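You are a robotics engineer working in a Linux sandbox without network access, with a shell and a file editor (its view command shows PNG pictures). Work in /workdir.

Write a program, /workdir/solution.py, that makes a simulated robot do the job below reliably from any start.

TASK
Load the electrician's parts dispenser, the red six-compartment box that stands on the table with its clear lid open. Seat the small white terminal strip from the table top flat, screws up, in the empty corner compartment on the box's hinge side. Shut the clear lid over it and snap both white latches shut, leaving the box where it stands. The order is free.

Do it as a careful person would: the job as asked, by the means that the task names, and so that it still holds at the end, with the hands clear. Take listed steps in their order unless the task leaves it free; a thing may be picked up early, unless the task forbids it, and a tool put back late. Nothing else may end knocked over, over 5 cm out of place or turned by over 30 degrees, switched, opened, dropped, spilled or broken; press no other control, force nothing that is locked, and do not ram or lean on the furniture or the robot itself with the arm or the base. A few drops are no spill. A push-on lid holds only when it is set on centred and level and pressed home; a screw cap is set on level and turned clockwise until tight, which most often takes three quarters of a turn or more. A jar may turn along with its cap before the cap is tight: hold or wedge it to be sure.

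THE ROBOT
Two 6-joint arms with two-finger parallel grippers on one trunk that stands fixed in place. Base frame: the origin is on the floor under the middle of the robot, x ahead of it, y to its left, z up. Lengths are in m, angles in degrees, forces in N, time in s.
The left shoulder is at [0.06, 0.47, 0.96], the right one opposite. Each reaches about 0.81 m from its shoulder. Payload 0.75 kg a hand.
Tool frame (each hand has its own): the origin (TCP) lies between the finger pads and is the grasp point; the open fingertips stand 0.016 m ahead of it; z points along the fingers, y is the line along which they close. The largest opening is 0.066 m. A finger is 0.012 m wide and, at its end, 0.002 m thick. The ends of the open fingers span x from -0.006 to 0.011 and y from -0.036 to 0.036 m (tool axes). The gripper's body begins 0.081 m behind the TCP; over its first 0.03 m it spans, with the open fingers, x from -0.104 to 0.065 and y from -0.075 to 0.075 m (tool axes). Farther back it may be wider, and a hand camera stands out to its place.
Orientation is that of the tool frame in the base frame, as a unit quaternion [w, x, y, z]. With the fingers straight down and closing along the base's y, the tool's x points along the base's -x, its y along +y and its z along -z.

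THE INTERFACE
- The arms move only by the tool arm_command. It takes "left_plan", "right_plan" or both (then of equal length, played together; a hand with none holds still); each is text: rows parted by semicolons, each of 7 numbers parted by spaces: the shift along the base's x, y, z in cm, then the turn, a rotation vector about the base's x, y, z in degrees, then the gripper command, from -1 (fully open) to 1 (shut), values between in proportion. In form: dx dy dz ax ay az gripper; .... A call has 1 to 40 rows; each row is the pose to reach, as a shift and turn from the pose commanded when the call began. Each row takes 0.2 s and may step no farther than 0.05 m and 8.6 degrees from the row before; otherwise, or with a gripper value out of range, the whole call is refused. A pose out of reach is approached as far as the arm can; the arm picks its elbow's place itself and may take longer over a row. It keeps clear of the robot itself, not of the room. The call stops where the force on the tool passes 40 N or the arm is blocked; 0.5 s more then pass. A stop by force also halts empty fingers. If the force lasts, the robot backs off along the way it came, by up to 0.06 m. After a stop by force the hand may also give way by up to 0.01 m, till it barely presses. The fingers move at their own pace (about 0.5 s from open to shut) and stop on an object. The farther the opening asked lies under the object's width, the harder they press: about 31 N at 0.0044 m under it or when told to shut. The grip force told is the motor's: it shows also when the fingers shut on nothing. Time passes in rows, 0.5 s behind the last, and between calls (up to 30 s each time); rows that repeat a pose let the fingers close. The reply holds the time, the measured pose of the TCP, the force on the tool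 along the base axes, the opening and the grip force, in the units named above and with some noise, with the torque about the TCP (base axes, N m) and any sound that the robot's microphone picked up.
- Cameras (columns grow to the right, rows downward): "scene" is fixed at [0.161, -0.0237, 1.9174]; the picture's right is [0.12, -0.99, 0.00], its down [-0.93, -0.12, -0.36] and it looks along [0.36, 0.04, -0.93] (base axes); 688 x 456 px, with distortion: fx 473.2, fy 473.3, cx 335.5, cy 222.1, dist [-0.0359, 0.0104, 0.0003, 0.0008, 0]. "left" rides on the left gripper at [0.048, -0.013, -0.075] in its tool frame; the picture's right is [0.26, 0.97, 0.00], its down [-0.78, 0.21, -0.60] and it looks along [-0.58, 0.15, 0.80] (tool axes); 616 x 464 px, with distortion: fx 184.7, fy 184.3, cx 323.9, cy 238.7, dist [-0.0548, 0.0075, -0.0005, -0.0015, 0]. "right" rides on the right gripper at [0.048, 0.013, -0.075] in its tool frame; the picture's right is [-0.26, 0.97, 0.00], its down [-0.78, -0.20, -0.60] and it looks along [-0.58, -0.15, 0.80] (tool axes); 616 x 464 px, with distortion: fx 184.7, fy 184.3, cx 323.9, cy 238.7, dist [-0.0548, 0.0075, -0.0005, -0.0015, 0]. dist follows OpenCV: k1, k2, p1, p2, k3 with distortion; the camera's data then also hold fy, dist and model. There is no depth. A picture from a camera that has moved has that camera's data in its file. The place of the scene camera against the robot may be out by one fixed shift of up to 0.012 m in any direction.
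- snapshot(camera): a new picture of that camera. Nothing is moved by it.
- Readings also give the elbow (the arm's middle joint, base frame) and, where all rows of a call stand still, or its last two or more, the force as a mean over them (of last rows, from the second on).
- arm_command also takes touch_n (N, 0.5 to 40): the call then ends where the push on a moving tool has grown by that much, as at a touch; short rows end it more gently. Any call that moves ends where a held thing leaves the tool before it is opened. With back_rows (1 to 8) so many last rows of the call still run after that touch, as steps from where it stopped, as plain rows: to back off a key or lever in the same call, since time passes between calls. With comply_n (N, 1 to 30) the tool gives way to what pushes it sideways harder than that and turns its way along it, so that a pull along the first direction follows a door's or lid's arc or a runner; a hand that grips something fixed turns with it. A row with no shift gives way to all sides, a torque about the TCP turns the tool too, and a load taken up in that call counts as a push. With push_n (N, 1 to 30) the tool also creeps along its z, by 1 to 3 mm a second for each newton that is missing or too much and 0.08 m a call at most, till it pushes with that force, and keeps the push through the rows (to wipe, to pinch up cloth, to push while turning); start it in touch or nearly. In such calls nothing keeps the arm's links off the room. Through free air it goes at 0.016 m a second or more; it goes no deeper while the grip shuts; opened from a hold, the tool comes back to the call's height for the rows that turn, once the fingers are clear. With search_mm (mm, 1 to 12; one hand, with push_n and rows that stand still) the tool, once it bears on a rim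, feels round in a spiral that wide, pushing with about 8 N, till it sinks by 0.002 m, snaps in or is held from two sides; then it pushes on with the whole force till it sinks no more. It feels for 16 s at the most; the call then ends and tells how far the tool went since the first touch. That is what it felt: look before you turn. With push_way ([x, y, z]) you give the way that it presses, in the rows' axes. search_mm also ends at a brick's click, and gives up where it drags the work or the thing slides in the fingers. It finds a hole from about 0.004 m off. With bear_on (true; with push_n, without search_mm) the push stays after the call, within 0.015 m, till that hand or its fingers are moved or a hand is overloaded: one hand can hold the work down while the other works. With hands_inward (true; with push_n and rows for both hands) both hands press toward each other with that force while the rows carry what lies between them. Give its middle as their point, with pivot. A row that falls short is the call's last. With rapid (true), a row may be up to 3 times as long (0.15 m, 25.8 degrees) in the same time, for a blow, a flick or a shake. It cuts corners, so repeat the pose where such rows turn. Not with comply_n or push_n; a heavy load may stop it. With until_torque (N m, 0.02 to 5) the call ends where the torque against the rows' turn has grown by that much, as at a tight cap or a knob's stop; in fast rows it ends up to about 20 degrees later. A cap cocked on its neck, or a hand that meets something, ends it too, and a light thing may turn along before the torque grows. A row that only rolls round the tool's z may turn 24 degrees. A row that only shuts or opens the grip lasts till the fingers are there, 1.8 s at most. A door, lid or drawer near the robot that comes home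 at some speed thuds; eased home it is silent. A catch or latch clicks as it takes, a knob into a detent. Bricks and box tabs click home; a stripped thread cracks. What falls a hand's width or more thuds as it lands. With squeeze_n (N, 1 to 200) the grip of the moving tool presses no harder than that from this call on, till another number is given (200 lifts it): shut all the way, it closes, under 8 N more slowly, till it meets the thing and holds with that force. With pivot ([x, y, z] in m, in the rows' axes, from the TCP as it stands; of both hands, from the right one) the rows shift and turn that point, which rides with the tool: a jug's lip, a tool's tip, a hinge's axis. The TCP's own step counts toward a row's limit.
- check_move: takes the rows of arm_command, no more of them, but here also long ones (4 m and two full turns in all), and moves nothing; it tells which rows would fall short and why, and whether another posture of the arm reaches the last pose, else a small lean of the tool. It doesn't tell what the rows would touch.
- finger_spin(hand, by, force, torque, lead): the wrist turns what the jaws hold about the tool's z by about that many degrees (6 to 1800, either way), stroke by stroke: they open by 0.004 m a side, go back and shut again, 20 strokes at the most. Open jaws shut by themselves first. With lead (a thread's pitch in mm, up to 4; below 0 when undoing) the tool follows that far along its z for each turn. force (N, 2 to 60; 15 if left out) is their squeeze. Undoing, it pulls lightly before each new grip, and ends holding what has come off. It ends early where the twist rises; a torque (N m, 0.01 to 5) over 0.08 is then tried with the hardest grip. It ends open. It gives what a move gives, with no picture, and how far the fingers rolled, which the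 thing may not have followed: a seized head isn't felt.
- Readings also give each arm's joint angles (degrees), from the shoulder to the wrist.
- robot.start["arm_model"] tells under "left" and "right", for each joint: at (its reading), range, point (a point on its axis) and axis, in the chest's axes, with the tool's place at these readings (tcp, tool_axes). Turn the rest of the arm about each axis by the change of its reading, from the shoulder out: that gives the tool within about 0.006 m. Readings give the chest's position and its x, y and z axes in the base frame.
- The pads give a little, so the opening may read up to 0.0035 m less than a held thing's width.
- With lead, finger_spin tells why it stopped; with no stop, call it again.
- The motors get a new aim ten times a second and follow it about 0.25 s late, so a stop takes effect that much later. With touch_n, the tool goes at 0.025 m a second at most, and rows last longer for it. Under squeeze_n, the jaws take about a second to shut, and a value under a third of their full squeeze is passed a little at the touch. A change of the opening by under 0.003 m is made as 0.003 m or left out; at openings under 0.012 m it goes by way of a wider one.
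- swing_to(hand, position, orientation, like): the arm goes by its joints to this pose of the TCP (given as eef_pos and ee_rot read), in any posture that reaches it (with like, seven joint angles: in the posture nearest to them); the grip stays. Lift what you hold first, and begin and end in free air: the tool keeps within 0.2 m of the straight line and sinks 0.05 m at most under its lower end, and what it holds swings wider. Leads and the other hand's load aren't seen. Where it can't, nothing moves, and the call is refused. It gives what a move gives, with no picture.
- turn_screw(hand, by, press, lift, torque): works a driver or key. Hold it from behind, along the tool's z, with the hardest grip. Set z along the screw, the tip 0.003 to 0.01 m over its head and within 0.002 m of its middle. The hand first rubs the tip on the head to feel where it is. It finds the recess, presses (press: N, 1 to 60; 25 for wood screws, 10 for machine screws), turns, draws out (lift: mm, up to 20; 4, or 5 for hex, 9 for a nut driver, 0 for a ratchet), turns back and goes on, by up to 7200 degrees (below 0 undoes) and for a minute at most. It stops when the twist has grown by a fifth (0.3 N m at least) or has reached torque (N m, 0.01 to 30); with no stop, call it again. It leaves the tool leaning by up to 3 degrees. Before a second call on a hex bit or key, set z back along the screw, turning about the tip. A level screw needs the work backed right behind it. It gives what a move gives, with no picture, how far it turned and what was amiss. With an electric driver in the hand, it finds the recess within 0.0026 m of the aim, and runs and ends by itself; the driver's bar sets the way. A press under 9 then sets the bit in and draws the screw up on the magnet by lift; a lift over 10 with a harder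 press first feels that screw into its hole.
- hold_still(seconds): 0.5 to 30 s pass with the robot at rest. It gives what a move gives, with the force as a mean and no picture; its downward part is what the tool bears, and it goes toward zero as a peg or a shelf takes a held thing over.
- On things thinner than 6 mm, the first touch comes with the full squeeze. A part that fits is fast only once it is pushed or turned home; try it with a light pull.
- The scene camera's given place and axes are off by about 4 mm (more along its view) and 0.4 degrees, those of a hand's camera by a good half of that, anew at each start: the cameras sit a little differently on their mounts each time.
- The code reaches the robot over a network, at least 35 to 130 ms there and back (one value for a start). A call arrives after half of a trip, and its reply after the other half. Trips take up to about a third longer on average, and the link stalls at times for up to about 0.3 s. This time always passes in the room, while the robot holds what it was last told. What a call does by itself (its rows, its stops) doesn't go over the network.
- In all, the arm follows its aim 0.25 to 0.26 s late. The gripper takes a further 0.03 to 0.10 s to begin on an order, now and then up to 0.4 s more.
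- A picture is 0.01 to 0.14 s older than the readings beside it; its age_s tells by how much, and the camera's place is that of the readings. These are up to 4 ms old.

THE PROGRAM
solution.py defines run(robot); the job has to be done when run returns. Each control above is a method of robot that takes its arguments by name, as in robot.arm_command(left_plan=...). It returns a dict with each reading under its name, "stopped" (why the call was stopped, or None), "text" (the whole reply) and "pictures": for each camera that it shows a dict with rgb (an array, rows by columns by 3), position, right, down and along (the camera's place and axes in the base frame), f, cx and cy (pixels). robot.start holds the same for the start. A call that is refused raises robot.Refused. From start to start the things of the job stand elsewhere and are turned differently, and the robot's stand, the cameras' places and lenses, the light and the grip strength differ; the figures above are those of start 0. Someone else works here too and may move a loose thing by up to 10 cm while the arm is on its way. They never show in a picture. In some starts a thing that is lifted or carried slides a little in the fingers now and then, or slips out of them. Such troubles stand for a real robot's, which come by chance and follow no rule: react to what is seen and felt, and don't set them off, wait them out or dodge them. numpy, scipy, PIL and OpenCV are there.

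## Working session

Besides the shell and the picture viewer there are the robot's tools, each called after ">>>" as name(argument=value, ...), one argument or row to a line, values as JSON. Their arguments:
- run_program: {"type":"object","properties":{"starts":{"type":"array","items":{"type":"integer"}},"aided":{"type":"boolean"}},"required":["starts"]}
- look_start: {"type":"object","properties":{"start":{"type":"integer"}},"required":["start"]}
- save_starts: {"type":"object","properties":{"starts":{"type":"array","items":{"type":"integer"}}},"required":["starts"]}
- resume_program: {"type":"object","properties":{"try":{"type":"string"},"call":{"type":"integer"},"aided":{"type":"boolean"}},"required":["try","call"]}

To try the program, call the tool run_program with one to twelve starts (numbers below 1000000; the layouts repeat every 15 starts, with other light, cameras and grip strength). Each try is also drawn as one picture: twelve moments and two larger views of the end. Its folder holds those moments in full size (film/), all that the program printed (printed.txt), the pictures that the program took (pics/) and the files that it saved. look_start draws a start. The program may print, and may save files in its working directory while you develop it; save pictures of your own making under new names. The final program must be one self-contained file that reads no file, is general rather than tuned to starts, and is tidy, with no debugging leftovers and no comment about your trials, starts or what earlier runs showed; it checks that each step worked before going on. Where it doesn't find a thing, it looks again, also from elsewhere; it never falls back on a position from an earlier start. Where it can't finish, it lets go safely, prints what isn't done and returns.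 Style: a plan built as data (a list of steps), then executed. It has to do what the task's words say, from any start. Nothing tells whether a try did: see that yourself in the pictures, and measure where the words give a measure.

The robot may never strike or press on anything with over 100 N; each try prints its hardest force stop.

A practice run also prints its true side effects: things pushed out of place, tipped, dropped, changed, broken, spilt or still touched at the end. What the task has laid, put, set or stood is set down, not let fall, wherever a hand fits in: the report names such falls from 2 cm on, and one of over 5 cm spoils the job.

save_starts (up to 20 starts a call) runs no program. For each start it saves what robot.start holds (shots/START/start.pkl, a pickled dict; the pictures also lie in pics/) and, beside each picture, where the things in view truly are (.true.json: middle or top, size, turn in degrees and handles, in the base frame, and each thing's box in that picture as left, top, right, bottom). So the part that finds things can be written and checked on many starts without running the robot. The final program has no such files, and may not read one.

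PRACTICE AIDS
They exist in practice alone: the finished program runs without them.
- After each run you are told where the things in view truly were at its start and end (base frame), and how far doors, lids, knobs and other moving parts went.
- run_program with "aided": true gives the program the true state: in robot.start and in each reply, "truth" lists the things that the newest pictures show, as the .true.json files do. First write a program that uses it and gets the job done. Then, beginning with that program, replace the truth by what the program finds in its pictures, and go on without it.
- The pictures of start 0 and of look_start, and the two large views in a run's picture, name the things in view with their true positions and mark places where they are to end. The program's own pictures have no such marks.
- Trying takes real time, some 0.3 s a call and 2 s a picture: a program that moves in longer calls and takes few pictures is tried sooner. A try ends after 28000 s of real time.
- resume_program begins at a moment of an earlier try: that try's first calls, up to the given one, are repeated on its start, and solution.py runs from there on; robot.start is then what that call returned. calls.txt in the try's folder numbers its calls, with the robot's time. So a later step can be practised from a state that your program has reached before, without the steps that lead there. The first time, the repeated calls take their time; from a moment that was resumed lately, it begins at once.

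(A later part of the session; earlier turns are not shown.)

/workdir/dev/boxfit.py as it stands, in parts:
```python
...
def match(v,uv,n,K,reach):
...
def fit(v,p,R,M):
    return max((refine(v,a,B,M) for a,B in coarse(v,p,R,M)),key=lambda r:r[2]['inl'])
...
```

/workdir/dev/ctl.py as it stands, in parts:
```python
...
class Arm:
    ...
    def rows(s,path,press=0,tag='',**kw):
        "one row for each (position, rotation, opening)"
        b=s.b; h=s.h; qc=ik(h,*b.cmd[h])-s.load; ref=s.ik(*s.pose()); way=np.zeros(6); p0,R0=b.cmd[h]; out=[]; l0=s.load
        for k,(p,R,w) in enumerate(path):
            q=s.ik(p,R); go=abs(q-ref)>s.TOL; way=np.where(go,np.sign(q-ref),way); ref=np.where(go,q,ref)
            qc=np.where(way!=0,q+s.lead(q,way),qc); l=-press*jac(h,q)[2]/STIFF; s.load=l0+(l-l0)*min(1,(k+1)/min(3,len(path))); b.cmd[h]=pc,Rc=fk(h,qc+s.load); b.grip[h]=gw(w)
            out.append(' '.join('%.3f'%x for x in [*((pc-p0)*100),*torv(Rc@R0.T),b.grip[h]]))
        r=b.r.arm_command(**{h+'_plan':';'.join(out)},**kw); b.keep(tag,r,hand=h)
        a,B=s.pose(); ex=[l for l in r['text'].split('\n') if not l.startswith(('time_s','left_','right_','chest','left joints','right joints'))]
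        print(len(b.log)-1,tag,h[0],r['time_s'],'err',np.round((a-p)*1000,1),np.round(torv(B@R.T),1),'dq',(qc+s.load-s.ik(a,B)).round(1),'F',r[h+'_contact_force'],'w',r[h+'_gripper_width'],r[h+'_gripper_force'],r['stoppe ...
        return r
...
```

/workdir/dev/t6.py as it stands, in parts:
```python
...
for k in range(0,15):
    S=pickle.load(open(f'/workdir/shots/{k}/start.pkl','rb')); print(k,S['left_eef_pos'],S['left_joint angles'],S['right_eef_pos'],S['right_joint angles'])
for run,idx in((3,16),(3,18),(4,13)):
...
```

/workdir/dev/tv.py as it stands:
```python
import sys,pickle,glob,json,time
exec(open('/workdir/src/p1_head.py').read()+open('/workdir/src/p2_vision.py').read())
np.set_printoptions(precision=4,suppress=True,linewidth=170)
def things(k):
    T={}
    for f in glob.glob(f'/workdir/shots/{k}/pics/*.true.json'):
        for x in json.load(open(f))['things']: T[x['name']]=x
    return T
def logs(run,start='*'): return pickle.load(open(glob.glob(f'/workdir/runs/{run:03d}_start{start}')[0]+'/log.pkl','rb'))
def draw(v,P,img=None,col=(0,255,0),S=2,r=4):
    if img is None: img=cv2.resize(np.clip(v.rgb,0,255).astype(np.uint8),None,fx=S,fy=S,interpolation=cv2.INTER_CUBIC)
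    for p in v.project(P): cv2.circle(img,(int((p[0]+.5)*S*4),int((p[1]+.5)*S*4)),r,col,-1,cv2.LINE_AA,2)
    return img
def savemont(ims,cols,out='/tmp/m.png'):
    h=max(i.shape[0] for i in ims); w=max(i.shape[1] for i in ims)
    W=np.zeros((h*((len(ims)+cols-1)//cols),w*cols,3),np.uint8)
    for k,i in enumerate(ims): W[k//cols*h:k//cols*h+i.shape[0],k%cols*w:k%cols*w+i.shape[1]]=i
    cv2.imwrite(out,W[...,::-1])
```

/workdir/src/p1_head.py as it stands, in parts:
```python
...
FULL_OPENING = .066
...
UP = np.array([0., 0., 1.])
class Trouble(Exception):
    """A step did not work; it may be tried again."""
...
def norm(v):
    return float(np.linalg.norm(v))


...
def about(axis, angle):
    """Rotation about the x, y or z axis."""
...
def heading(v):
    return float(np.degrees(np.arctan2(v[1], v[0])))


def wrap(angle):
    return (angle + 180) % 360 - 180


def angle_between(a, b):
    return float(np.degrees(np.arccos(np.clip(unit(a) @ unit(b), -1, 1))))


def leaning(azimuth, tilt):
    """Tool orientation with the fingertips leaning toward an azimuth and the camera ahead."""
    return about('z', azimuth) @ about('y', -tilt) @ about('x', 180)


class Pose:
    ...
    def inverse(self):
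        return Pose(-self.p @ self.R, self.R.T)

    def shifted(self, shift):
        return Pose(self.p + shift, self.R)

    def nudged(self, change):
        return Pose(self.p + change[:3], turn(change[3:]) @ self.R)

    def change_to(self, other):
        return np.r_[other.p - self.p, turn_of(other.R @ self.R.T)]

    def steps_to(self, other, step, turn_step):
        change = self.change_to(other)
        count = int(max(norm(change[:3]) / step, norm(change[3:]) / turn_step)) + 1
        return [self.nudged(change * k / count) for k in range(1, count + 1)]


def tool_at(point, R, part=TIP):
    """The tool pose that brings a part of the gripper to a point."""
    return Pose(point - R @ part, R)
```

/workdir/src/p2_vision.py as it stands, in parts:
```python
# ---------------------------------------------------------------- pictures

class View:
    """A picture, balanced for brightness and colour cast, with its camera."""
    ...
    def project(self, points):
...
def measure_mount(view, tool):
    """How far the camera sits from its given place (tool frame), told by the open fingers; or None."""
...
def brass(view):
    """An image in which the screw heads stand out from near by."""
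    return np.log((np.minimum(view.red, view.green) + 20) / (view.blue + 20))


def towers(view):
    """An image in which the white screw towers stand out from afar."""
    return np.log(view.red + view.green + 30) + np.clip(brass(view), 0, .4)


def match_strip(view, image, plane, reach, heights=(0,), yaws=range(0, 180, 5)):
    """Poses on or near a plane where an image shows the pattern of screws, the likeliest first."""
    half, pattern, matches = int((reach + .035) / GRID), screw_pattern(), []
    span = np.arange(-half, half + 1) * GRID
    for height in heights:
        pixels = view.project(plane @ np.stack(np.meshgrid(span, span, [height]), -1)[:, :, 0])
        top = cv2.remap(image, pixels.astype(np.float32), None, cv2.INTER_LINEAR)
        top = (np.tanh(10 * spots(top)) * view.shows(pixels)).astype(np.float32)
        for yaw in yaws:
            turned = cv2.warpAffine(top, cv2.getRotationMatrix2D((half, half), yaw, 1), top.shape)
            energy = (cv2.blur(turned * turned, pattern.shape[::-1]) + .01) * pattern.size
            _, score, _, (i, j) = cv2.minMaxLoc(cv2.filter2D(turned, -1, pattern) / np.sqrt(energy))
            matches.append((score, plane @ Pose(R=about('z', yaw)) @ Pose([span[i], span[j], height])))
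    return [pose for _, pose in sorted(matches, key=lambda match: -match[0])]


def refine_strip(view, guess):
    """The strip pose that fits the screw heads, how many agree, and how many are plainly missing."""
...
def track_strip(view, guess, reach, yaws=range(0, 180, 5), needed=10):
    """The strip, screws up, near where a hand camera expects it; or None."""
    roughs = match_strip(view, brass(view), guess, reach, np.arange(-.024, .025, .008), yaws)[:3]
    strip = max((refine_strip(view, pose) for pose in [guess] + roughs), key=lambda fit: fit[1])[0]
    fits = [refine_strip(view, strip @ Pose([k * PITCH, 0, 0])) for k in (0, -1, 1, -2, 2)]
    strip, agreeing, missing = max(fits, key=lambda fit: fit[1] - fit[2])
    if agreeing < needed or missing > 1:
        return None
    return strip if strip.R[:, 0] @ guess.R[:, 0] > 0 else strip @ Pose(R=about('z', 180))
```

View /tmp/m.png

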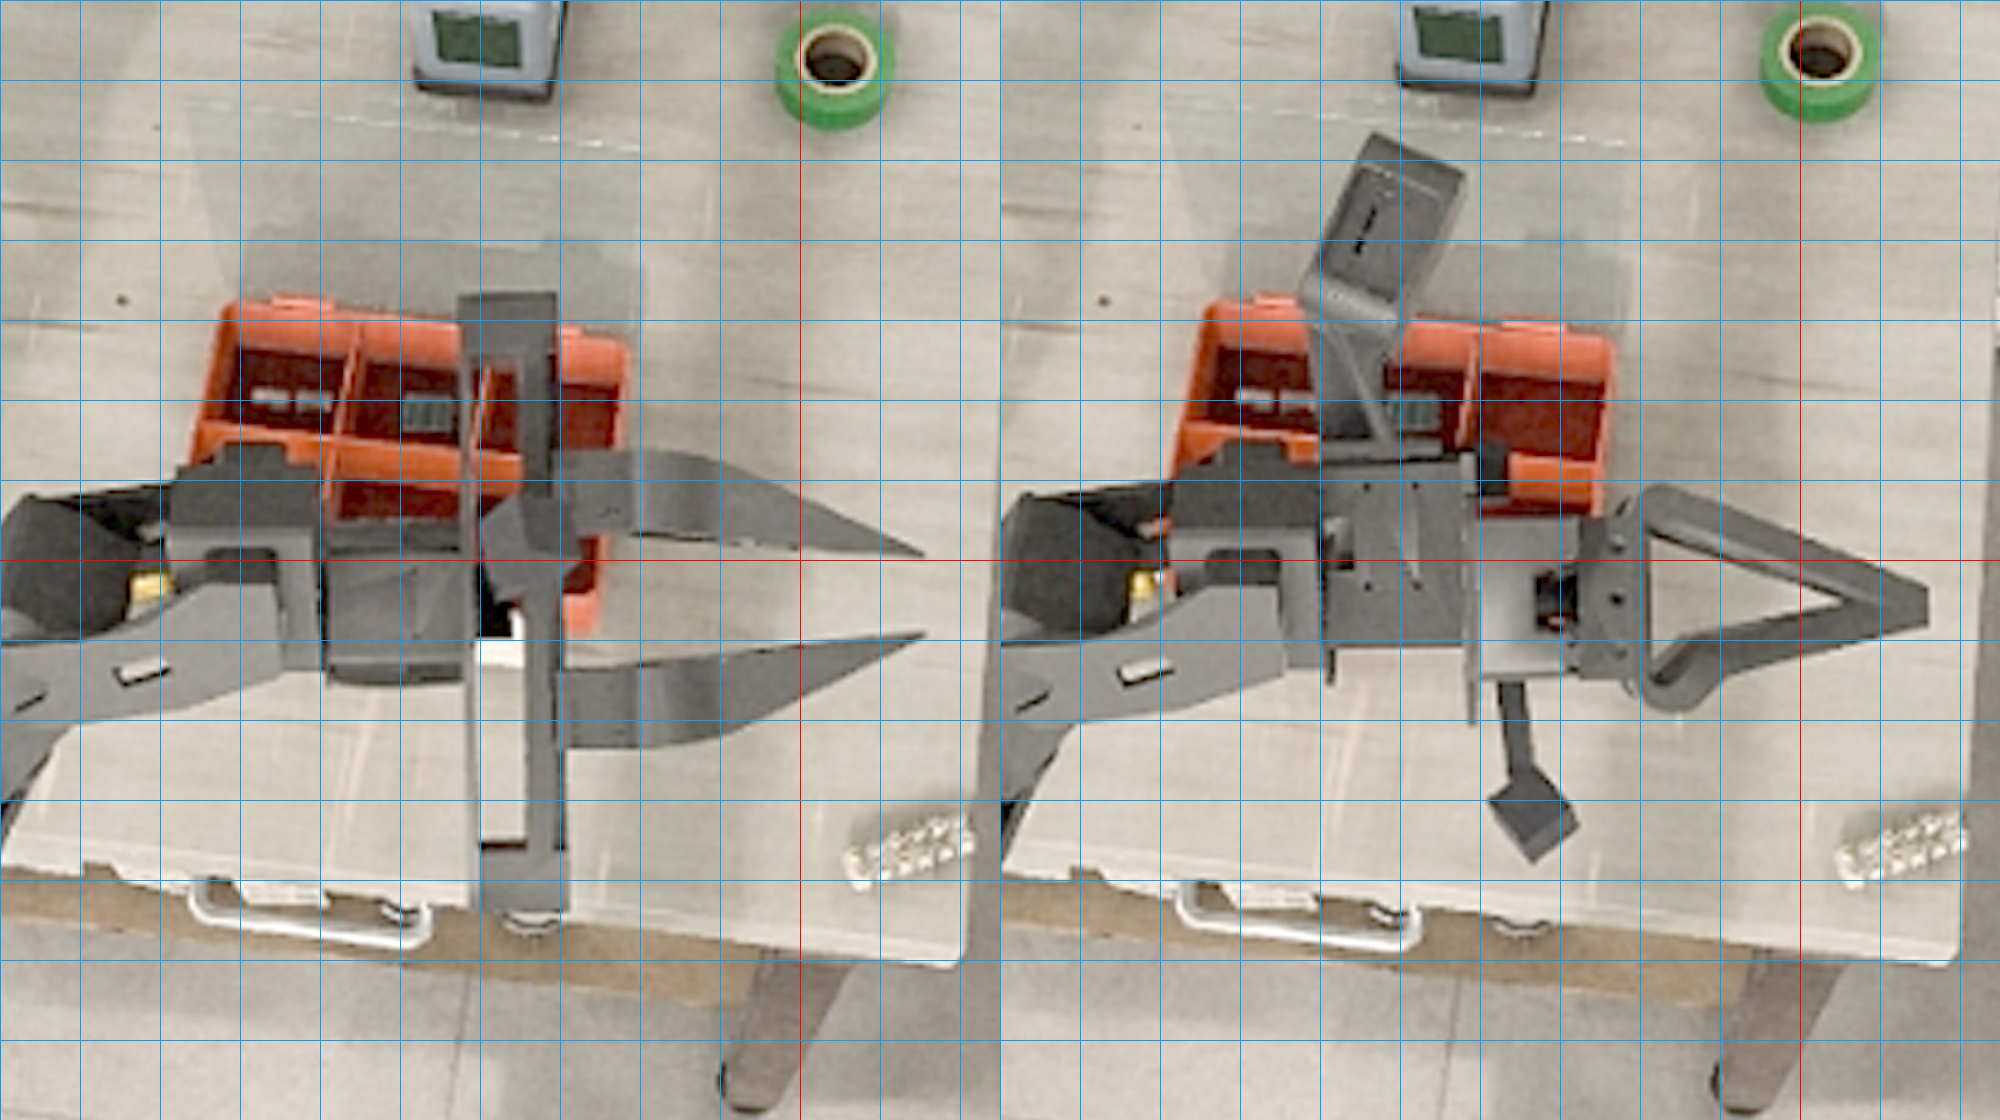

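```bash
cd /workdir/src; cat > p3_arm.py <<'E'
# ---------------------------------------------------------------- the arms

UPPER_ARM, FOREARM, HAND, ELBOW_OFFSET = .3059, .3, .1997, 11.31
JOINT_RANGE = np.array([[-170, -100, 12, -173, 6, -173], [170, 68, 160, 173, 124, 173]])
FOLDED = [-15, 85, 0, 110]
STIFFNESS = np.array([4, 4, 4, 1, 1.5, 1])  # N m a degree
DEAD_BAND = np.array([.05, .12, .12, .1, .12, .2])


class Arm:
    """An arm with its gripper and camera. Its soft joints are aimed ahead of their goals."""

    def __init__(self, robot, side):
        self.robot, self.side = robot, side
        self.mirror = np.array([-1, 1, 1, -1, 1, -1]) if side == 'left' else np.ones(6)
        self.shoulder = np.array([.06, -.47 * self.mirror[0], .96])
        self.read(robot.start)
        self.home, self.opening = self.pose, FULL_OPENING
        self.aim, self.load, self.trim = self.joints(self.pose), np.zeros(6), np.zeros((2, 6))
        self.camera = self.pose.inverse() @ View(robot.start['pictures'][side]).camera
        self.mounts = []

    def read(self, reply):
        rotation = Rotation.from_quat(np.roll(reply[self.side + '_ee_rot'], -1))
        self.pose = Pose(reply[self.side + '_eef_pos'], rotation.as_matrix())
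        self.width = reply[self.side + '_gripper_width']
        self.clicked = 'heard' in reply['text'] and 'click' in reply['text']

    def place(self, joints):
        """The tool pose at these joint angles."""
        base, shoulder, elbow, roll, bend, spin = joints * self.mirror
        upper = about('z', base) @ about('y', shoulder + ELBOW_OFFSET)
        fore = about('z', base) @ about('y', shoulder + elbow)
        R = fore @ about('z', roll) @ about('y', bend) @ about('z', spin)
        return Pose(self.shoulder + UPPER_ARM * upper[:, 2] + FOREARM * fore[:, 2] + HAND * R[:, 2], R)

    def joints(self, pose):
        """The joint angles for a tool pose, with the elbow up."""
        wrist = pose @ (-HAND * UP) - self.shoulder
        base, slope, span = heading(wrist), angle_between(wrist, UP), norm(wrist)
        upper = slope - corner(UPPER_ARM, span, FOREARM)
        fore = slope + corner(FOREARM, span, UPPER_ARM)
        R = (about('z', base) @ about('y', fore)).T @ pose.R
        return self.mirror * [base, upper - ELBOW_OFFSET, fore - upper + ELBOW_OFFSET,
                              heading(R[:, 2]), angle_between(R[:, 2], UP), heading([-R[2, 0], R[2, 1]])]

    def reaches(self, poses, spare=0.):
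        """Whether the arm can go through these poses in one posture, with some length to spare."""
        if any(norm(pose @ (-HAND * UP) - self.shoulder) > UPPER_ARM + FOREARM - .001 - spare for pose in poses):
            return False
        joints, slack = np.array([self.joints(pose) for pose in poses]), 300 * spare
        inside = (joints > JOINT_RANGE[0] + slack) & (joints < JOINT_RANGE[1] - slack)
        return bool(inside.all() and (abs(np.diff(joints, axis=0)) < 120).all())

    def lead(self, joints, way):
        """How far each joint's aim has to lie from its goal, for sag and for friction."""
        radius = norm((self.place(joints).p - self.shoulder)[:2])
        sag = np.array([0, -.3 - 1.85 * radius, -.55, 0, 0, 0])
        friction = np.array([.18, .35 + 1.3 * radius, .45, .17, .3, .3])
        return sag + way * friction + (way < 0) * self.trim[0] + (way > 0) * self.trim[1]

    def pressing(self, joints, force):
        """The further change of aim that makes the tool press down with a force."""
        heights = np.array([self.place(joints + change).p[2] for change in .01 * np.eye(6)])
        return -force * (heights - self.place(joints).p[2]) / np.radians(.01) / STIFFNESS

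    def follow(self, path, opening=None, step=.02, press=0, rest=0, free=True):
        """Go through poses. With free, nothing is touched, so what is missed trims the lead."""
        poses = route([self.pose, *path], step)
        if not self.reaches(poses[1:]):
            raise Trouble('a pose is out of reach')
        self.opening = self.opening if opening is None else opening
        aim, passed, way = self.aim - self.load, self.joints(self.pose), np.zeros(6)
        self.load, rows = self.pressing(passed, press), [self.place(self.aim)]
        for goal in map(self.joints, poses[1:]):
            moves = abs(goal - passed) > DEAD_BAND
            way, passed = np.where(moves, np.sign(goal - passed), way), np.where(moves, goal, passed)
            aim = np.where(way != 0, goal + self.lead(goal, way), aim)
            rows += rows[-1].steps_to(self.place(aim + self.load), step + .012, 8)
        self.play(rows + rows[-1:] * rest)
        if free:
            miss = .6 * np.clip(goal - self.joints(self.pose), -.6, .6)
            self.trim = np.clip(self.trim + miss * [way < 0, way > 0], -1, 1)

    def play(self, rows):
        """Send rows of poses; the first is the pose that is commanded now."""
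        grip = 1 - 2 * self.opening / FULL_OPENING
        for first in range(0, len(rows) - 1, 40):
            start, *part = rows[first:first + 41]
            changes = (start.change_to(row) * [100, 100, 100, 1, 1, 1] for row in part)
            plan = ';'.join(' '.join(f'{value:.3f}' for value in (*change, grip)) for change in changes)
            reply = self.robot.arm_command(**{self.side + '_plan': plan})
            self.read(reply)
            if reply['stopped']:
                joints = self.joints(self.pose)
                self.aim, self.load = joints + self.lead(joints, np.zeros(6)), np.zeros(6)
                raise Trouble(f'the {self.side} arm was stopped: {reply["stopped"]}')
            self.aim = self.joints(part[-1])

    def grip(self, opening):
        self.opening = opening
        self.play([self.place(self.aim)] * 5)

    def swing(self, joints):
        aim = joints + self.lead(joints, np.zeros(6))
        pose = self.place(aim)
        reply = self.robot.swing_to(hand=self.side, position=pose.p.tolist(), like=np.insert(aim, 2, 0).tolist(),
                                    orientation=np.roll(Rotation.from_matrix(pose.R).as_quat(), 1).tolist())
        self.read(reply)
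        self.aim, self.load = aim, np.zeros(6)
        if reply['stopped']:
            raise Trouble(f'the {self.side} arm was stopped: {reply["stopped"]}')

    def folded(self, pose):
        joints = self.joints(pose)
        return np.array([joints[0], *FOLDED, joints[5]])

    def travel(self, pose):
        """Go to a far pose by way of the folded posture, high and near the robot."""
        if not self.reaches([pose]):
            raise Trouble('a pose is out of reach')
        for joints in (self.folded(self.pose), self.folded(pose), self.joints(pose)):
            if abs(joints - self.joints(self.pose)).max() > 5:
                self.swing(joints)

    def park(self):
        if norm(self.pose.p - self.home.p) > .03:
            self.travel(self.home)

    def lower(self, down, farthest):
        """Go down in small steps till something stops the hand."""
        start = self.pose
        for depth in np.arange(.004, farthest, .004):
            self.follow([start.shifted(depth * down)], free=False)
            if depth - (self.pose.p - start.p) @ down > .005:
                return

    def look(self):
        """A picture from the hand's camera, whose mount is measured on the open fingers."""
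        view = View(self.robot.snapshot(camera=self.side)['pictures'][self.side])
        self.pose = view.camera @ self.camera.inverse()
        if len(self.mounts) < 3 and self.width > FULL_OPENING - .001:
            mount = measure_mount(view, self.pose)
            self.mounts += [] if mount is None else [mount]
        if self.mounts:
            view.camera = view.camera.shifted(self.pose.R @ np.median(self.mounts, axis=0))
        return view


E
python3 - <<'E'
s=open('/workdir/src/p1_head.py').read()
s=s.replace('''def leaning(''','''def corner(a, b, c):
    """The angle of a triangle between its sides a and b."""
    return float(np.degrees(np.arccos(np.clip((a * a + b * b - c * c) / (2 * a * b), -1, 1))))


def leaning(''')
s=s.replace('''    def nudged(self''','''    def backed(self, distance):
        return self.shifted(-distance * self.R[:, 2])

    def nudged(self''')
s=s.replace('''def tool_at(''','''def route(corners, step):
    """Poses in short steps along straight ways through some poses."""
    return corners[:1] + [pose for a, b in zip(corners, corners[1:]) for pose in a.steps_to(b, step, 5)]


def tool_at(''')
open('/workdir/src/p1_head.py','w').write(s.rstrip('\n')+'\n\n\n')
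s=open('/workdir/src/p2_vision.py').read()
s=s.replace('''"""Poses on or near a plane where an image shows the pattern of screws, the likeliest first."""''','''"""Scores and poses of the pattern of screws in an image, on or near a plane; the best first."""''')
s=s.replace("return [pose for _, pose in sorted(matches, key=lambda match: -match[0])]","return sorted(matches, key=lambda match: -match[0])")
s=s.replace('''    roughs = match_strip(view, brass(view), guess, reach, np.arange(-.024, .025, .008), yaws)[:3]
    strip = max((refine_strip(view, pose) for pose in [guess] + roughs), key=lambda fit: fit[1])[0]
''','''    matches = match_strip(view, brass(view), guess, reach, np.arange(-.024, .025, .008), yaws)
    strip = max((refine_strip(view, pose) for _, pose in matches[:4]), key=lambda fit: fit[1])[0]
''')
open('/workdir/src/p2_vision.py','w').write(s.rstrip('\n')+'\n\n\n')
E
cd ../dev; cat > t7.py <<'E'
from tv import *
F=pickle.load(open('/tmp/scene_fits.pkl','rb'))
t=time.time(); R=[]
for k,(bp,bR,sp,sR) in F.items():
    S=pickle.load(open(f'/workdir/shots/{k}/start.pkl','rb')); v=View(S['pictures']['scene']); s=things(k)['terminal strip']
    m=match_strip(v,towers(v),Pose(bp+[0,0,-.035]),.42)
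    tr=[sc for sc,p in m if norm(p.p[:2]-s['centre'][:2])<.035]; fa=[(sc,p) for sc,p in m if norm(p.p[:2]-s['centre'][:2])>.035]
    R.append((tr[0],fa[0][0]))
R=np.array(R); print(np.sort(R[:,0]).round(2),np.sort(R[:,1]).round(2),(time.time()-t)/55)
E
python3 t7.py; grep -h "heard" -r ../runs/012_start0/*.txt | head -3; python3 -c "
from tv import *
for t,d in logs(12):
    if 'click' in d.get('text',''): print(d.keys()); print(d['text']); break
"
```

```text
[0.62 0.67 0.68 0.68 0.69 0.69 0.7  0.7  0.7  0.7  0.7  0.7  0.72 0.72 0.72 0.72 0.73 0.73 0.73 0.73 0.73 0.73 0.74 0.74 0.74 0.75 0.75 0.75 0.75 0.75 0.76 0.76 0.76
 0.76 0.77 0.78 0.78 0.78 0.78 0.8  0.8  0.8  0.81 0.81 0.81 0.82 0.82 0.82 0.83 0.83 0.83 0.83 0.84 0.85 0.87] [0.48 0.48 0.49 0.49 0.5  0.5  0.5  0.51 0.51 0.51 0.52 0.52 0.52 0.52 0.52 0.52 0.52 0.52 0.52 0.52 0.52 0.52 0.52 0.52 0.53 0.53 0.53 0.53 0.53 0.53 0.54 0.54 0.54
 0.54 0.54 0.55 0.55 0.55 0.55 0.56 0.56 0.56 0.56 0.56 0.57 0.57 0.57 0.57 0.57 0.58 0.58 0.58 0.6  0.63 0.63] 4.995682607997548
20 w0.04 l 38.7 err [-4.4 -4.1  5. ] [-0.2 -0.4 -1.2] dq [-0.7  1.8 -0.1 -0.5  0.5  0.9] F [-16.4, 9.4, 12.1] w 0.0415 5.7  ['heard: click']
44 w0.037 l 61.3 err [-1.5 -3.   3.8] [-0.1 -0.4 -0.9] dq [-0.6  1.4  0.4 -0.7  0.3  0.7] F [-13.9, 2.1, 11.3] w 0.0389 6.3  ['heard: click']
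dict_keys(['stopped', 'text', 'time_s', 'left_eef_pos', 'left_ee_rot', 'left_contact_force', 'left_torque', 'left_gripper_width', 'left_gripper_force', 'left_joint angles', 'left_elbow', 'right_eef_pos', 'right_ee_rot', 'right_contact_force', 'right_torque', 'right_gripper_width', 'right_gripper_force', 'right_joint angles', 'right_elbow', "left joints allow a turn about the tool's z of", 'chest position', 'chest axes', 'heard', 'truth', 'pictures', 'cmd', 'read', 'hand'])
time_s: 38.7
left_eef_pos: [0.5127, 0.0652, 0.9475]
left_ee_rot: [-0.108, -0.664, 0.709, -0.212]
left_contact_force: [-16.4, 9.4, 12.1]
left_torque: [-0.02, -0.78, -0.05]
left_gripper_width: 0.0415
left_gripper_force: 5.7
left_joint angles: [36.5, 38.4, 0.0, 58.0, 18.6, 62.2, 117.1]
left_elbow: [0.247, 0.3309, 1.158]
right_eef_pos: [0.3001, -0.4699, 1.1588]
right_ee_rot: [-0.004, 0.002, 1.0, 0.001]
right_contact_force: [0.2, 0.4, -1.3]
right_torque: [-0.02, -0.03, -0.01]
right_gripper_width: 0.066
right_gripper_force: 0.0
right_joint angles: [-0.1, -19.2, 0.0, 90.7, 0.1, 109.1, 0.1]
right_elbow: [0.0171, -0.4699, 1.2631]
left joints allow a turn about the tool's z of: [290.0, -50.0]
chest position: [-0.0003, -0.0001, 0.9598]
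chest axes: [[1.0, 0.0, 0.0003], [0.0, 1.0, 0.0], [-0.0003, 0.0, 1.0]]
heard: click
```

```bash
cd /workdir/src; python3 - <<'E'
s=open('p3_arm.py').read()
s=s.replace("""        self.clicked = 'heard' in reply['text'] and 'click' in reply['text']""","""        self.heard = str(reply.get('heard', ''))""")
a=s.index('    def lower('); b=s.index('    def look(')
s=s[:a]+'''    def lower(self, poses):
        """Go down through poses till something stops the hand."""
        for pose in poses:
            self.follow([pose], free=False)
            if self.pose.p[2] - pose.p[2] > .005:
                return

'''+s[b:]
open('p3_arm.py','w').write(s)
E
cat > p4_grasp.py <<'E'
# ---------------------------------------------------------------- choosing grasps

HOVER, GRASP_HEIGHT, GRASP_AHEAD, NOSE_UP = .1, .004, .018, 9
GRASP_OPENING = .04
STRIP_MIDDLE = np.array([0, 0, -STRIP_HEIGHT / 2])
STRIP_CORNERS = np.array(list(itertools.product((-.03, 0, .03), (-.009, .009), (-STRIP_HEIGHT, 0))))
BOX_BLOCKS = np.array([[[-BOX_X, -BOX_Y, -.05], [.075, BOX_Y, 0]],
                       [[-.098, -.076, -.03], [-BOX_X, .076, .006]],
                       [[.066, -BOX_Y, 0], [.08, BOX_Y, LID_LENGTH]]])


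def gripper_hull(opening):
    """Points on the fingers, their rail and the cameras, in the tool frame."""
    points = []
    for s in (-1, 1):
        for depth in np.arange(0, .076, .015):
            y = s * (opening / 2 + min(.003 + .4 * depth, .027))
            points += [[TIP[0] + k * min(.0046 + .35 * depth, .028), y, TIP[2] - depth] for k in (-1, 1)]
        points += itertools.product((-.018, .018), (s * .05, s * .075), (-.075, -.098))
        points += [[x, s * .021, z] for x, z in ((.066, -.082), (.05, -.066), (-.05, -.095),
                                                 (-.08, -.096), (-.104, -.102), (-.107, -.13))]
    return np.array(points)


def clearance(box, poses, points):
    """How near to the box and its open lid some points come as they ride through poses."""
    local = box.inverse() @ np.concatenate([pose @ points for pose in poses])
    outside = np.maximum(np.maximum(BOX_BLOCKS[:, :1] - local, local - BOX_BLOCKS[:, 1:]), 0)
    return np.linalg.norm(outside, axis=2).min()


class Grasp:
    """A way to hold the strip: across its width (side 0 or 180) or end to end (side 90 or 270)."""

    def __init__(self, arm, side, tilt, ahead=0.):
        self.arm, self.side, self.tilt = arm, side, tilt
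        self.opening, self.width = (FULL_OPENING, STRIP_LENGTH) if side % 180 else (GRASP_OPENING, STRIP_WIDTH)
        height = GRASP_HEIGHT - STRIP_HEIGHT + .0046 * abs(np.sin(np.radians(tilt)))
        self.tool = Pose(R=about('z', side)) @ tool_at([ahead, 0, height], leaning(0, tilt))
        self.hull = gripper_hull(self.opening)

    def fits(self, box, strip, spare):
        """Whether the arm can come in, close on the strip and leave, clear of the box."""
        tool = strip @ self.tool
        poses = route([tool, tool.backed(HOVER)], .03)
        if not self.arm.reaches(poses, spare):
            return False
        low, high = self.arm.joints(poses[-1]), self.arm.folded(poses[-1])
        poses += [self.arm.place(low + k * (high - low)) for k in (.1, .2, .3, .4)]
        return clearance(box, poses, self.hull) > .004 + spare

    def carries(self, box, strips, spare):
        """Whether the arm can take the strip through these poses, clear of the box."""
        strips = route(strips, .03)
        tools = [strip @ self.tool for strip in strips]
        return (self.arm.reaches(tools, spare) and clearance(box, tools, self.hull) > .003 + spare
                and clearance(box, strips, STRIP_CORNERS) > spare)


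def over_cell(arm, box, cell, middle, azimuth, height, spare=0.):
    """The steepest tool pose that holds the strip's middle across the cell, clear of the lid; or None."""
    for tilt in np.arange(34, 50, .5):
        tool = tool_at(cell + height * UP, leaning(azimuth, tilt), middle)
        if (tool @ gripper_hull(STRIP_WIDTH))[:, 0].max() < HINGE[0] - .005 and arm.reaches([box @ tool], spare):
            return box @ tool
    return None


def seatings(arm, box, cell):
    """The azimuths at which the strip goes into the cell, with the tilts that they take; the best first."""
    middle, found = Grasp(arm, 0, 38 - NOSE_UP, GRASP_AHEAD).tool.inverse() @ STRIP_MIDDLE, []
    for azimuth in range(-50, -29, 2):
        poses = [over_cell(arm, box, cell, middle, azimuth, height, .003) for height in (-.02, .025)]
        if all(poses):
            found.append((azimuth, angle_between(poses[0].R[:, 2], -box.R[:, 2]), poses[1]))
    return sorted(found, key=lambda seating: seating[1] + .1 * (seating[0] + 41) ** 2)


def seating_grasp(arm, box, strip, options, spare):
    """A grasp with which the strip can go straight into the cell, and the azimuth for that; or None."""
    for change, (azimuth, tilt, above), side in itertools.product((0, 4, -4, 8), options, (0, 180)):
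        grasp = Grasp(arm, side, tilt - NOSE_UP + change, GRASP_AHEAD)
        tool = strip @ grasp.tool
        if (abs(wrap(heading(tool.R[:, 0]) - heading(above.R[:, 0]))) < 75 and grasp.fits(box, strip, spare)
                and arm.reaches(route([tool.backed(HOVER), above.backed(.02)], .03))
                and clearance(box, route([tool, tool.backed(HOVER)], .02), grasp.tool.inverse() @ STRIP_CORNERS) > spare):
            return grasp, azimuth
    return None


def staging_places(arm, box, height, options, spare):
    """Poses on the table close beside the box from which the strip can go straight into the cell."""
    spots = sorted(itertools.product((-.06, -.08, -.1, -.12), (-.15, -.165, -.18, -.195)),
                   key=lambda spot: np.hypot(spot[0] + .1, spot[1] + .165))
    for spot in spots:
        point = np.r_[(box @ [*spot, -BOX_HEIGHT])[:2], height]
        for offset in (25, -25, 40, -40):
            place = Pose(point, about('z', heading(point - arm.shoulder) + offset))
            if seating_grasp(arm, box, place, options[:3], spare):
                yield place


def staging_move(arms, box, strip, places, spare):
    """A grasp and a way, just over the table, that take the strip to one of these places; or None."""
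    grasps = [Grasp(arm, side, tilt) for arm in arms for side in (0, 180, 90, 270) for tilt in range(-55, 45, 5)]
    grasps = sorted((grasp for grasp in grasps if grasp.fits(box, strip, spare)),
                    key=lambda grasp: abs(grasp.tilt) + grasp.side % 180)
    for lift, place, grasp, flip in itertools.product((.016, .075), places, grasps, (0, 180)):
        way = [strip, strip.shifted(lift * UP), place.shifted(lift * UP) @ Pose(R=about('z', flip))]
        way.append(way[-1].shifted(-lift * UP))
        if grasp.fits(box, way[-1], spare) and grasp.carries(box, way, spare):
            return grasp, way
    return None


E
cd ../dev; cat > tv.py <<'E'
import sys,pickle,glob,json,time
exec(''.join(open(f).read() for f in sorted(glob.glob('/workdir/src/p*.py'))))
np.set_printoptions(precision=4,suppress=True,linewidth=170)
def things(k):
    T={}
    for f in glob.glob(f'/workdir/shots/{k}/pics/*.true.json'):
        for x in json.load(open(f))['things']: T[x['name']]=x
    return T
def logs(run,start='*'): return pickle.load(open(glob.glob(f'/workdir/runs/{run:03d}_start{start}')[0]+'/log.pkl','rb'))
def draw(v,P,img=None,col=(0,255,0),S=2,r=4):
    if img is None: img=cv2.resize(np.clip(v.rgb,0,255).astype(np.uint8),None,fx=S,fy=S,interpolation=cv2.INTER_CUBIC)
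    for p in v.project(P): cv2.circle(img,(int((p[0]+.5)*S*4),int((p[1]+.5)*S*4)),r,col,-1,cv2.LINE_AA,2)
    return img
def savemont(ims,cols,out='/tmp/m.png'):
    h=max(i.shape[0] for i in ims); w=max(i.shape[1] for i in ims)
    W=np.zeros((h*((len(ims)+cols-1)//cols),w*cols,3),np.uint8)
    for k,i in enumerate(ims): W[k//cols*h:k//cols*h+i.shape[0],k%cols*w:k%cols*w+i.shape[1]]=i
    cv2.imwrite(out,W[...,::-1])
class Fake:
    def __init__(s,k): s.start=pickle.load(open(f'/workdir/shots/{k}/start.pkl','rb'))
def layout(k):
    T=things(k); s=T['terminal strip']; g=np.array(T['empty corner of the wiring compartment box']['top']); R=about('y',5.9)
    return Pose(g-R@[CELL_X,-CELL_Y,FLOOR],R),Pose([*s['centre'][:2],.895],about('z',s['yaw']))
E
cat > t8.py <<'E'
from tv import *
for k in range(15):
    r=Fake(k); L,R=Arm(r,'left'),Arm(r,'right'); box,strip=layout(k); cell=np.array([CELL_X,-CELL_Y-.0015,0]); t=time.time()
    op=seatings(L,box,cell); d=seating_grasp(L,box,strip,op,.008)
    print(k,[(a,round(b,1)) for a,b,_ in op[:4]],end=' ')
    if d: print('direct',d[0].side,round(d[0].tilt),d[1],round(time.time()-t,1)); continue
    pl=list(staging_places(L,box,.895,op,.012)); m=staging_move((R,L),box,strip,pl,.008)
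    print(len(pl),m and (m[0].arm.side,m[0].side,m[0].tilt,(box.inverse()@m[1][-1].p).round(3),round(heading(m[1][-1].R[:,0])),round(heading(strip.R[:,0])),(m[1][1].p-m[1][0].p)[2].round(3)),round(time.time()-t,1))
E
python3 t8.py
```

```text
0 [(-42, 39.0), (-44, 40.0), (-46, 42.5), (-40, 45.5)] direct 0 39 -50 0.2
1 [(-40, 35.5), (-38, 35.0), (-42, 37.5), (-44, 40.0)] 7 ('right', 180, 35, array([-0.1  , -0.165, -0.045]), -72, -106, np.float64(0.016)) 2.7
2 [(-36, 39.0), (-34, 37.0), (-46, 42.5), (-32, 37.5)] 10 ('right', 0, 0, array([-0.1  , -0.18 , -0.045]), -32, -127, np.float64(0.016)) 1.3
3 [(-36, 39.0), (-34, 37.0), (-46, 42.5), (-32, 37.5)] 10 ('right', 180, -20, array([-0.1  , -0.18 , -0.045]), -32, 39, np.float64(0.016)) 1.0
4 [(-44, 40.0), (-42, 41.5), (-32, 34.0), (-46, 42.5)] 24 ('right', 180, -25, array([-0.1  , -0.165, -0.045]), -29, 38, np.float64(0.016)) 1.6
5 [(-44, 40.0), (-42, 41.5), (-32, 34.0), (-46, 42.5)] 24 ('right', 0, -25, array([-0.1  , -0.165, -0.045]), 151, -154, np.float64(0.016)) 1.8
6 [(-44, 40.0), (-42, 41.5), (-32, 34.0), (-46, 42.5)] direct 180 43 -50 0.2
7 [(-40, 35.5), (-38, 35.0), (-42, 37.5), (-44, 40.0)] 7 ('right', 90, -30, array([-0.1  , -0.165, -0.045]), 108, 139, np.float64(0.016)) 2.4
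8 [(-44, 40.0), (-42, 41.5), (-32, 34.0), (-46, 42.5)] 24 ('right', 90, 40, array([-0.1  , -0.165, -0.045]), -29, 1, np.float64(0.016)) 1.5
9 [(-36, 39.0), (-34, 37.0), (-46, 42.5), (-32, 37.5)] 10 ('right', 0, 0, array([-0.1  , -0.18 , -0.045]), -32, -125, np.float64(0.016)) 1.5
10 [(-36, 39.0), (-34, 37.0), (-46, 42.5), (-32, 37.5)] 10 ('right', 180, 25, array([-0.1  , -0.18 , -0.045]), 148, -162, np.float64(0.016)) 1.1
11 [(-44, 40.0), (-42, 41.5), (-32, 34.0), (-46, 42.5)] direct 180 45 -34 0.2
12 [(-40, 35.5), (-38, 35.0), (-42, 37.5), (-44, 40.0)] 7 ('right', 0, -40, array([-0.1  , -0.165, -0.045]), -72, 173, np.float64(0.016)) 3.6
13 [(-44, 40.0), (-42, 41.5), (-32, 34.0), (-46, 42.5)] 24 ('right', 180, -25, array([-0.1  , -0.165, -0.045]), -29, 56, np.float64(0.016)) 2.1
14 [(-38, 34.0), (-40, 35.5), (-36, 34.0), (-42, 37.5)] 7 ('right', 0, -45, array([-0.1  , -0.165, -0.045]), -73, -113, np.float64(0.016)) 3.1
```

```bash
cd /workdir/src; python3 - <<'E'
s=open('p3_arm.py').read()
a=s.index('    def reaches('); b=s.index('    def lead(')
s=s[:a]+'''    def spare(self, poses):
        """The reach that is left over as the arm goes through poses; below 0 if it cannot."""
        length = UPPER_ARM + FOREARM - .001 - max(norm(pose @ (-HAND * UP) - self.shoulder) for pose in poses)
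        if length < 0:
            return length
        joints = np.array([self.joints(pose) for pose in poses])
        if (abs(np.diff(joints, axis=0)) > 120).any():
            return -1.
        return min(length, SPARE_A_DEGREE * np.minimum(joints - JOINT_RANGE[0], JOINT_RANGE[1] - joints).min())

'''+s[b:]
s=s.replace("if not self.reaches(poses[1:]):","if self.spare(poses[1:]) < 0:").replace("if not self.reaches([pose]):","if self.spare([pose]) < 0:")
s=s.replace("JOINT_RANGE = np.array([[-170, -100, 12, -173, 6, -173], [170, 68, 160, 173, 124, 173]])","JOINT_RANGE = np.array([[-170, -100, 2, -174, 6, -174], [170, 68, 160, 174, 125, 174]])\nSPARE_A_DEGREE = .0015")
open('p3_arm.py','w').write(s)
s=open('p4_grasp.py').read()
s=s[:s.index('class Grasp')]+'''class Grasp:
    """A way to hold the strip: across its width (side 0 or 180) or end to end (side 90 or 270)."""

    def __init__(self, arm, side, tilt, ahead=0.):
        self.arm, self.side, self.tilt = arm, side, tilt
        self.opening, self.width = (FULL_OPENING, STRIP_LENGTH) if side % 180 else (GRASP_OPENING, STRIP_WIDTH)
        height = GRASP_HEIGHT - STRIP_HEIGHT + .0046 * abs(np.sin(np.radians(tilt)))
        self.tool = Pose(R=about('z', side)) @ tool_at([ahead, 0, height], leaning(0, tilt))
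        self.hull = gripper_hull(self.opening)

    def margin(self, box, strip):
        """The reach and room to spare as the hand comes to the strip and leaves it."""
        poses = [(strip @ self.tool).backed(k * HOVER) for k in (0, .3, .6, 1)]
        spare = self.arm.spare(poses)
        if spare < 0:
            return spare
        low, high = self.arm.joints(poses[-1]), self.arm.folded(poses[-1])
        poses += [self.arm.place(low + k * (high - low)) for k in (.12, .24, .36)]
        return min(spare, clearance(box, poses, self.hull) - .003, AMPLE)

    def carrying_margin(self, box, way):
        """The reach and room to spare as the hand takes the strip along a way."""
        strips = route(way, .02)
        tools = [strip @ self.tool for strip in strips]
        return min(self.arm.spare(tools), clearance(box, tools, self.hull) - .003,
                   clearance(box, strips, STRIP_CORNERS) - .002)


def over_cell(arm, box, point, middle, azimuth, spare=0.):
    """The steepest tool pose, clear of the lid, that brings the strip's middle to a point of the box."""
    hull = gripper_hull(STRIP_WIDTH)
    for tilt in np.arange(34, 50, .5):
        tool = tool_at(point, leaning(azimuth, tilt), middle)
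        if (tool @ hull)[:, 0].max() < HINGE[0] - .004 and arm.spare([box @ tool]) > spare:
            return box @ tool
    return None


def seatings(arm, box, cell):
    """The best azimuths for the strip across the cell, each with its tilt and its tool pose above."""
    middle, found = Grasp(arm, 0, 38 - NOSE_UP, GRASP_AHEAD).tool.inverse() @ STRIP_MIDDLE, []
    for azimuth in range(-50, -29, 2):
        low, high = (over_cell(arm, box, cell + height * UP, middle, azimuth, .002) for height in (-.02, .025))
        if low and high:
            tilt = angle_between(low.R[:, 2], -box.R[:, 2])
            found.append((tilt + .08 * (azimuth + 41) ** 2, azimuth, tilt, high))
    return [seating[1:] for seating in sorted(found) if seating[0] < min(found)[0] + 3]


def seating_grasp(arm, box, strip, options):
    """The best grasp with which the strip can go straight into the cell: merit, grasp and azimuth."""
    best = 0, None, None
    for (azimuth, tilt, above), side, change in itertools.product(options, (0, 180), (0, 3, -3, 6)):
        grasp = Grasp(arm, side, tilt - NOSE_UP + change, GRASP_AHEAD)
        tool = strip @ grasp.tool
        merit = grasp.margin(box, strip) * (1 - .03 * abs(change))
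        if merit > best[0] and abs(wrap(heading(tool.R[:, 0]) - heading(above.R[:, 0]))) < 75:
            lifting = grasp.carrying_margin(box, [strip, strip.shifted(-HOVER * tool.R[:, 2])])
            if lifting > .004 and arm.spare(route([tool.backed(HOVER), above.backed(.02)], .03)) > 0:
                best = merit, grasp, azimuth
    return best


def staging_places(arm, box, height, options):
    """Poses on the table close beside the box from which the strip can go into the cell, with merits."""
    for x, y, offset in itertools.product((-.07, -.095, -.12), (-.16, -.185, -.21, -.23), (-30, -18, 18, 30)):
        point = np.r_[(box @ [x, y, -BOX_HEIGHT])[:2], height]
        place = Pose(point, about('z', heading(point - arm.shoulder) + offset))
        merit = seating_grasp(arm, box, place, options)[0]
        if merit > .006:
            yield merit - .03 * np.hypot(x, y), place


def staging_move(arms, box, strip, places):
    """A grasp, and a way just over the table, that take the strip to one of these places."""
    grasps = (Grasp(arm, side, tilt) for arm in arms for side in (0, 180, 90, 270) for tilt in range(-35, 46, 5))
    grasps = [(grasp.margin(box, strip), grasp) for grasp in grasps]
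    moves = []
    for (margin, grasp), (merit, place), flip in itertools.product(grasps, places, (0, 180)):
        if margin > 0:
            end = Pose(place.p, about('z', heading(place.R[:, 0]) + flip - heading(strip.R[:, 0])) @ strip.R)
            spare = min(grasp.arm.spare([end @ grasp.tool]), AMPLE)
            if spare > .003:
                moves.append((merit + margin + spare - .0002 * abs(grasp.tilt) - .015 * (grasp.side % 180 > 0),
                              grasp, end))
    for lift, (_, grasp, end) in itertools.product((.016, .075), sorted(moves, key=lambda move: -move[0])[:150]):
        way = [strip, strip.shifted(lift * UP), end.shifted(lift * UP), end]
        if grasp.margin(box, end) > .003 and grasp.carrying_margin(box, way) > .002:
            return grasp, way
    raise Trouble('no way was found to take the strip to the box')


'''
s=s.replace("GRASP_OPENING = .04\n","GRASP_OPENING, AMPLE = .04, .02\n")
open('p4_grasp.py','w').write(s)
E
cd ../dev; cat > t8.py <<'E'
from tv import *
for k in range(15):
    r=Fake(k); L,R=Arm(r,'left'),Arm(r,'right'); box,strip=layout(k); cell=np.array([CELL_X,-CELL_Y-.0015,0]); t=time.time()
    op=seatings(L,box,cell); d=seating_grasp(L,box,strip,op)
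    print(k,[(a,round(b,1)) for a,b,_ in op],end=' ')
    if d[0]>.008: print('direct',round(d[0],3),d[1].side,round(d[1].tilt),d[2],round(time.time()-t,1)); continue
    pl=list(staging_places(L,box,.895,op)); t1=time.time(); g,w=staging_move((R,L),box,strip,pl)
    print(len(pl),g.arm.side,g.side,g.tilt,(box.inverse()@w[-1].p).round(3),round(heading(w[-1].R[:,0])),round(heading(strip.R[:,0])),(w[1].p-w[0].p)[2].round(3),np.round([g.margin(box,strip),g.margin(box,w[-1]),g.carrying_margin(box,w),seating_grasp(L,box,w[-1],op)[0]],3),round(t1-t,1),round(time.time()-t1,1))
E
python3 t8.py
```

```text
0 [(-42, 39.0), (-44, 39.0)] 6 right 0 -10 [-0.119 -0.185 -0.047] -71 -64 0.016 [0.02  0.004 0.025 0.016] 0.9 0.2
1 [(-40, 34.5), (-38, 34.0), (-42, 36.5)] 16 right 0 -20 [-0.119 -0.185 -0.047] -80 -106 0.016 [0.02  0.011 0.018 0.02 ] 3.1 0.6
2 [(-36, 36.5), (-34, 37.0)] 5 right 0 0 [-0.119 -0.16  -0.047] -28 -127 0.016 [0.02  0.02  0.029 0.016] 0.8 0.4
3 [(-36, 36.5), (-34, 37.0)] 5 right 180 -35 [-0.119 -0.16  -0.047] -28 39 0.016 [0.017 0.02  0.015 0.016] 0.8 0.2
4 [(-44, 39.0), (-42, 40.0), (-32, 34.0)] 26 right 180 -15 [-0.119 -0.16  -0.047] -25 38 0.016 [0.02  0.012 0.033 0.02 ] 2.6 0.3
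5 [(-44, 39.0), (-42, 40.0), (-32, 34.0)] 26 right 0 -5 [-0.119 -0.185 -0.047] -74 -154 0.016 [0.02  0.02  0.043 0.02 ] 2.8 0.8
6 [(-44, 39.0), (-42, 40.0), (-32, 34.0)] 26 right 0 5 [-0.119 -0.185 -0.047] 106 119 0.016 [0.02  0.02  0.044 0.02 ] 2.3 0.5
7 [(-40, 34.5), (-38, 34.0), (-42, 36.5)] 16 left 0 -30 [-0.119 -0.16  -0.047] 113 139 0.016 [0.02  0.008 0.008 0.02 ] 2.2 0.2
8 [(-44, 39.0), (-42, 40.0), (-32, 34.0)] 26 right 0 30 [-0.119 -0.16  -0.047] -25 1 0.016 [0.009 0.02  0.005 0.02 ] 1.6 0.2
9 [(-36, 36.5), (-34, 37.0)] 5 right 180 0 [-0.119 -0.16  -0.047] -28 -125 0.016 [0.019 0.02  0.019 0.016] 0.7 0.5
10 [(-36, 36.5), (-34, 37.0)] 5 right 180 30 [-0.119 -0.16  -0.047] 152 -162 0.016 [0.018 0.02  0.008 0.016] 0.7 0.1
11 [(-44, 39.0), (-42, 40.0), (-32, 34.0)] 26 right 180 25 [-0.119 -0.16  -0.047] 155 152 0.016 [0.02  0.02  0.031 0.02 ] 1.9 0.3
12 [(-40, 34.5), (-38, 34.0), (-42, 36.5)] 16 left 0 -15 [-0.119 -0.16  -0.047] 113 173 0.016 [0.02 0.02 0.02 0.02] 1.8 0.2
13 [(-44, 39.0), (-42, 40.0), (-32, 34.0)] 26 right 0 25 [-0.119 -0.185 -0.047] 106 56 0.016 [0.02  0.02  0.017 0.02 ] 2.4 0.3
14 [(-40, 34.5), (-38, 34.0), (-36, 34.0), (-42, 36.5)] 24 right 180 45 [-0.119 -0.16  -0.047] -67 -113 0.016 [0.014 0.02  0.012 0.02 ] 5.4 0.2
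```

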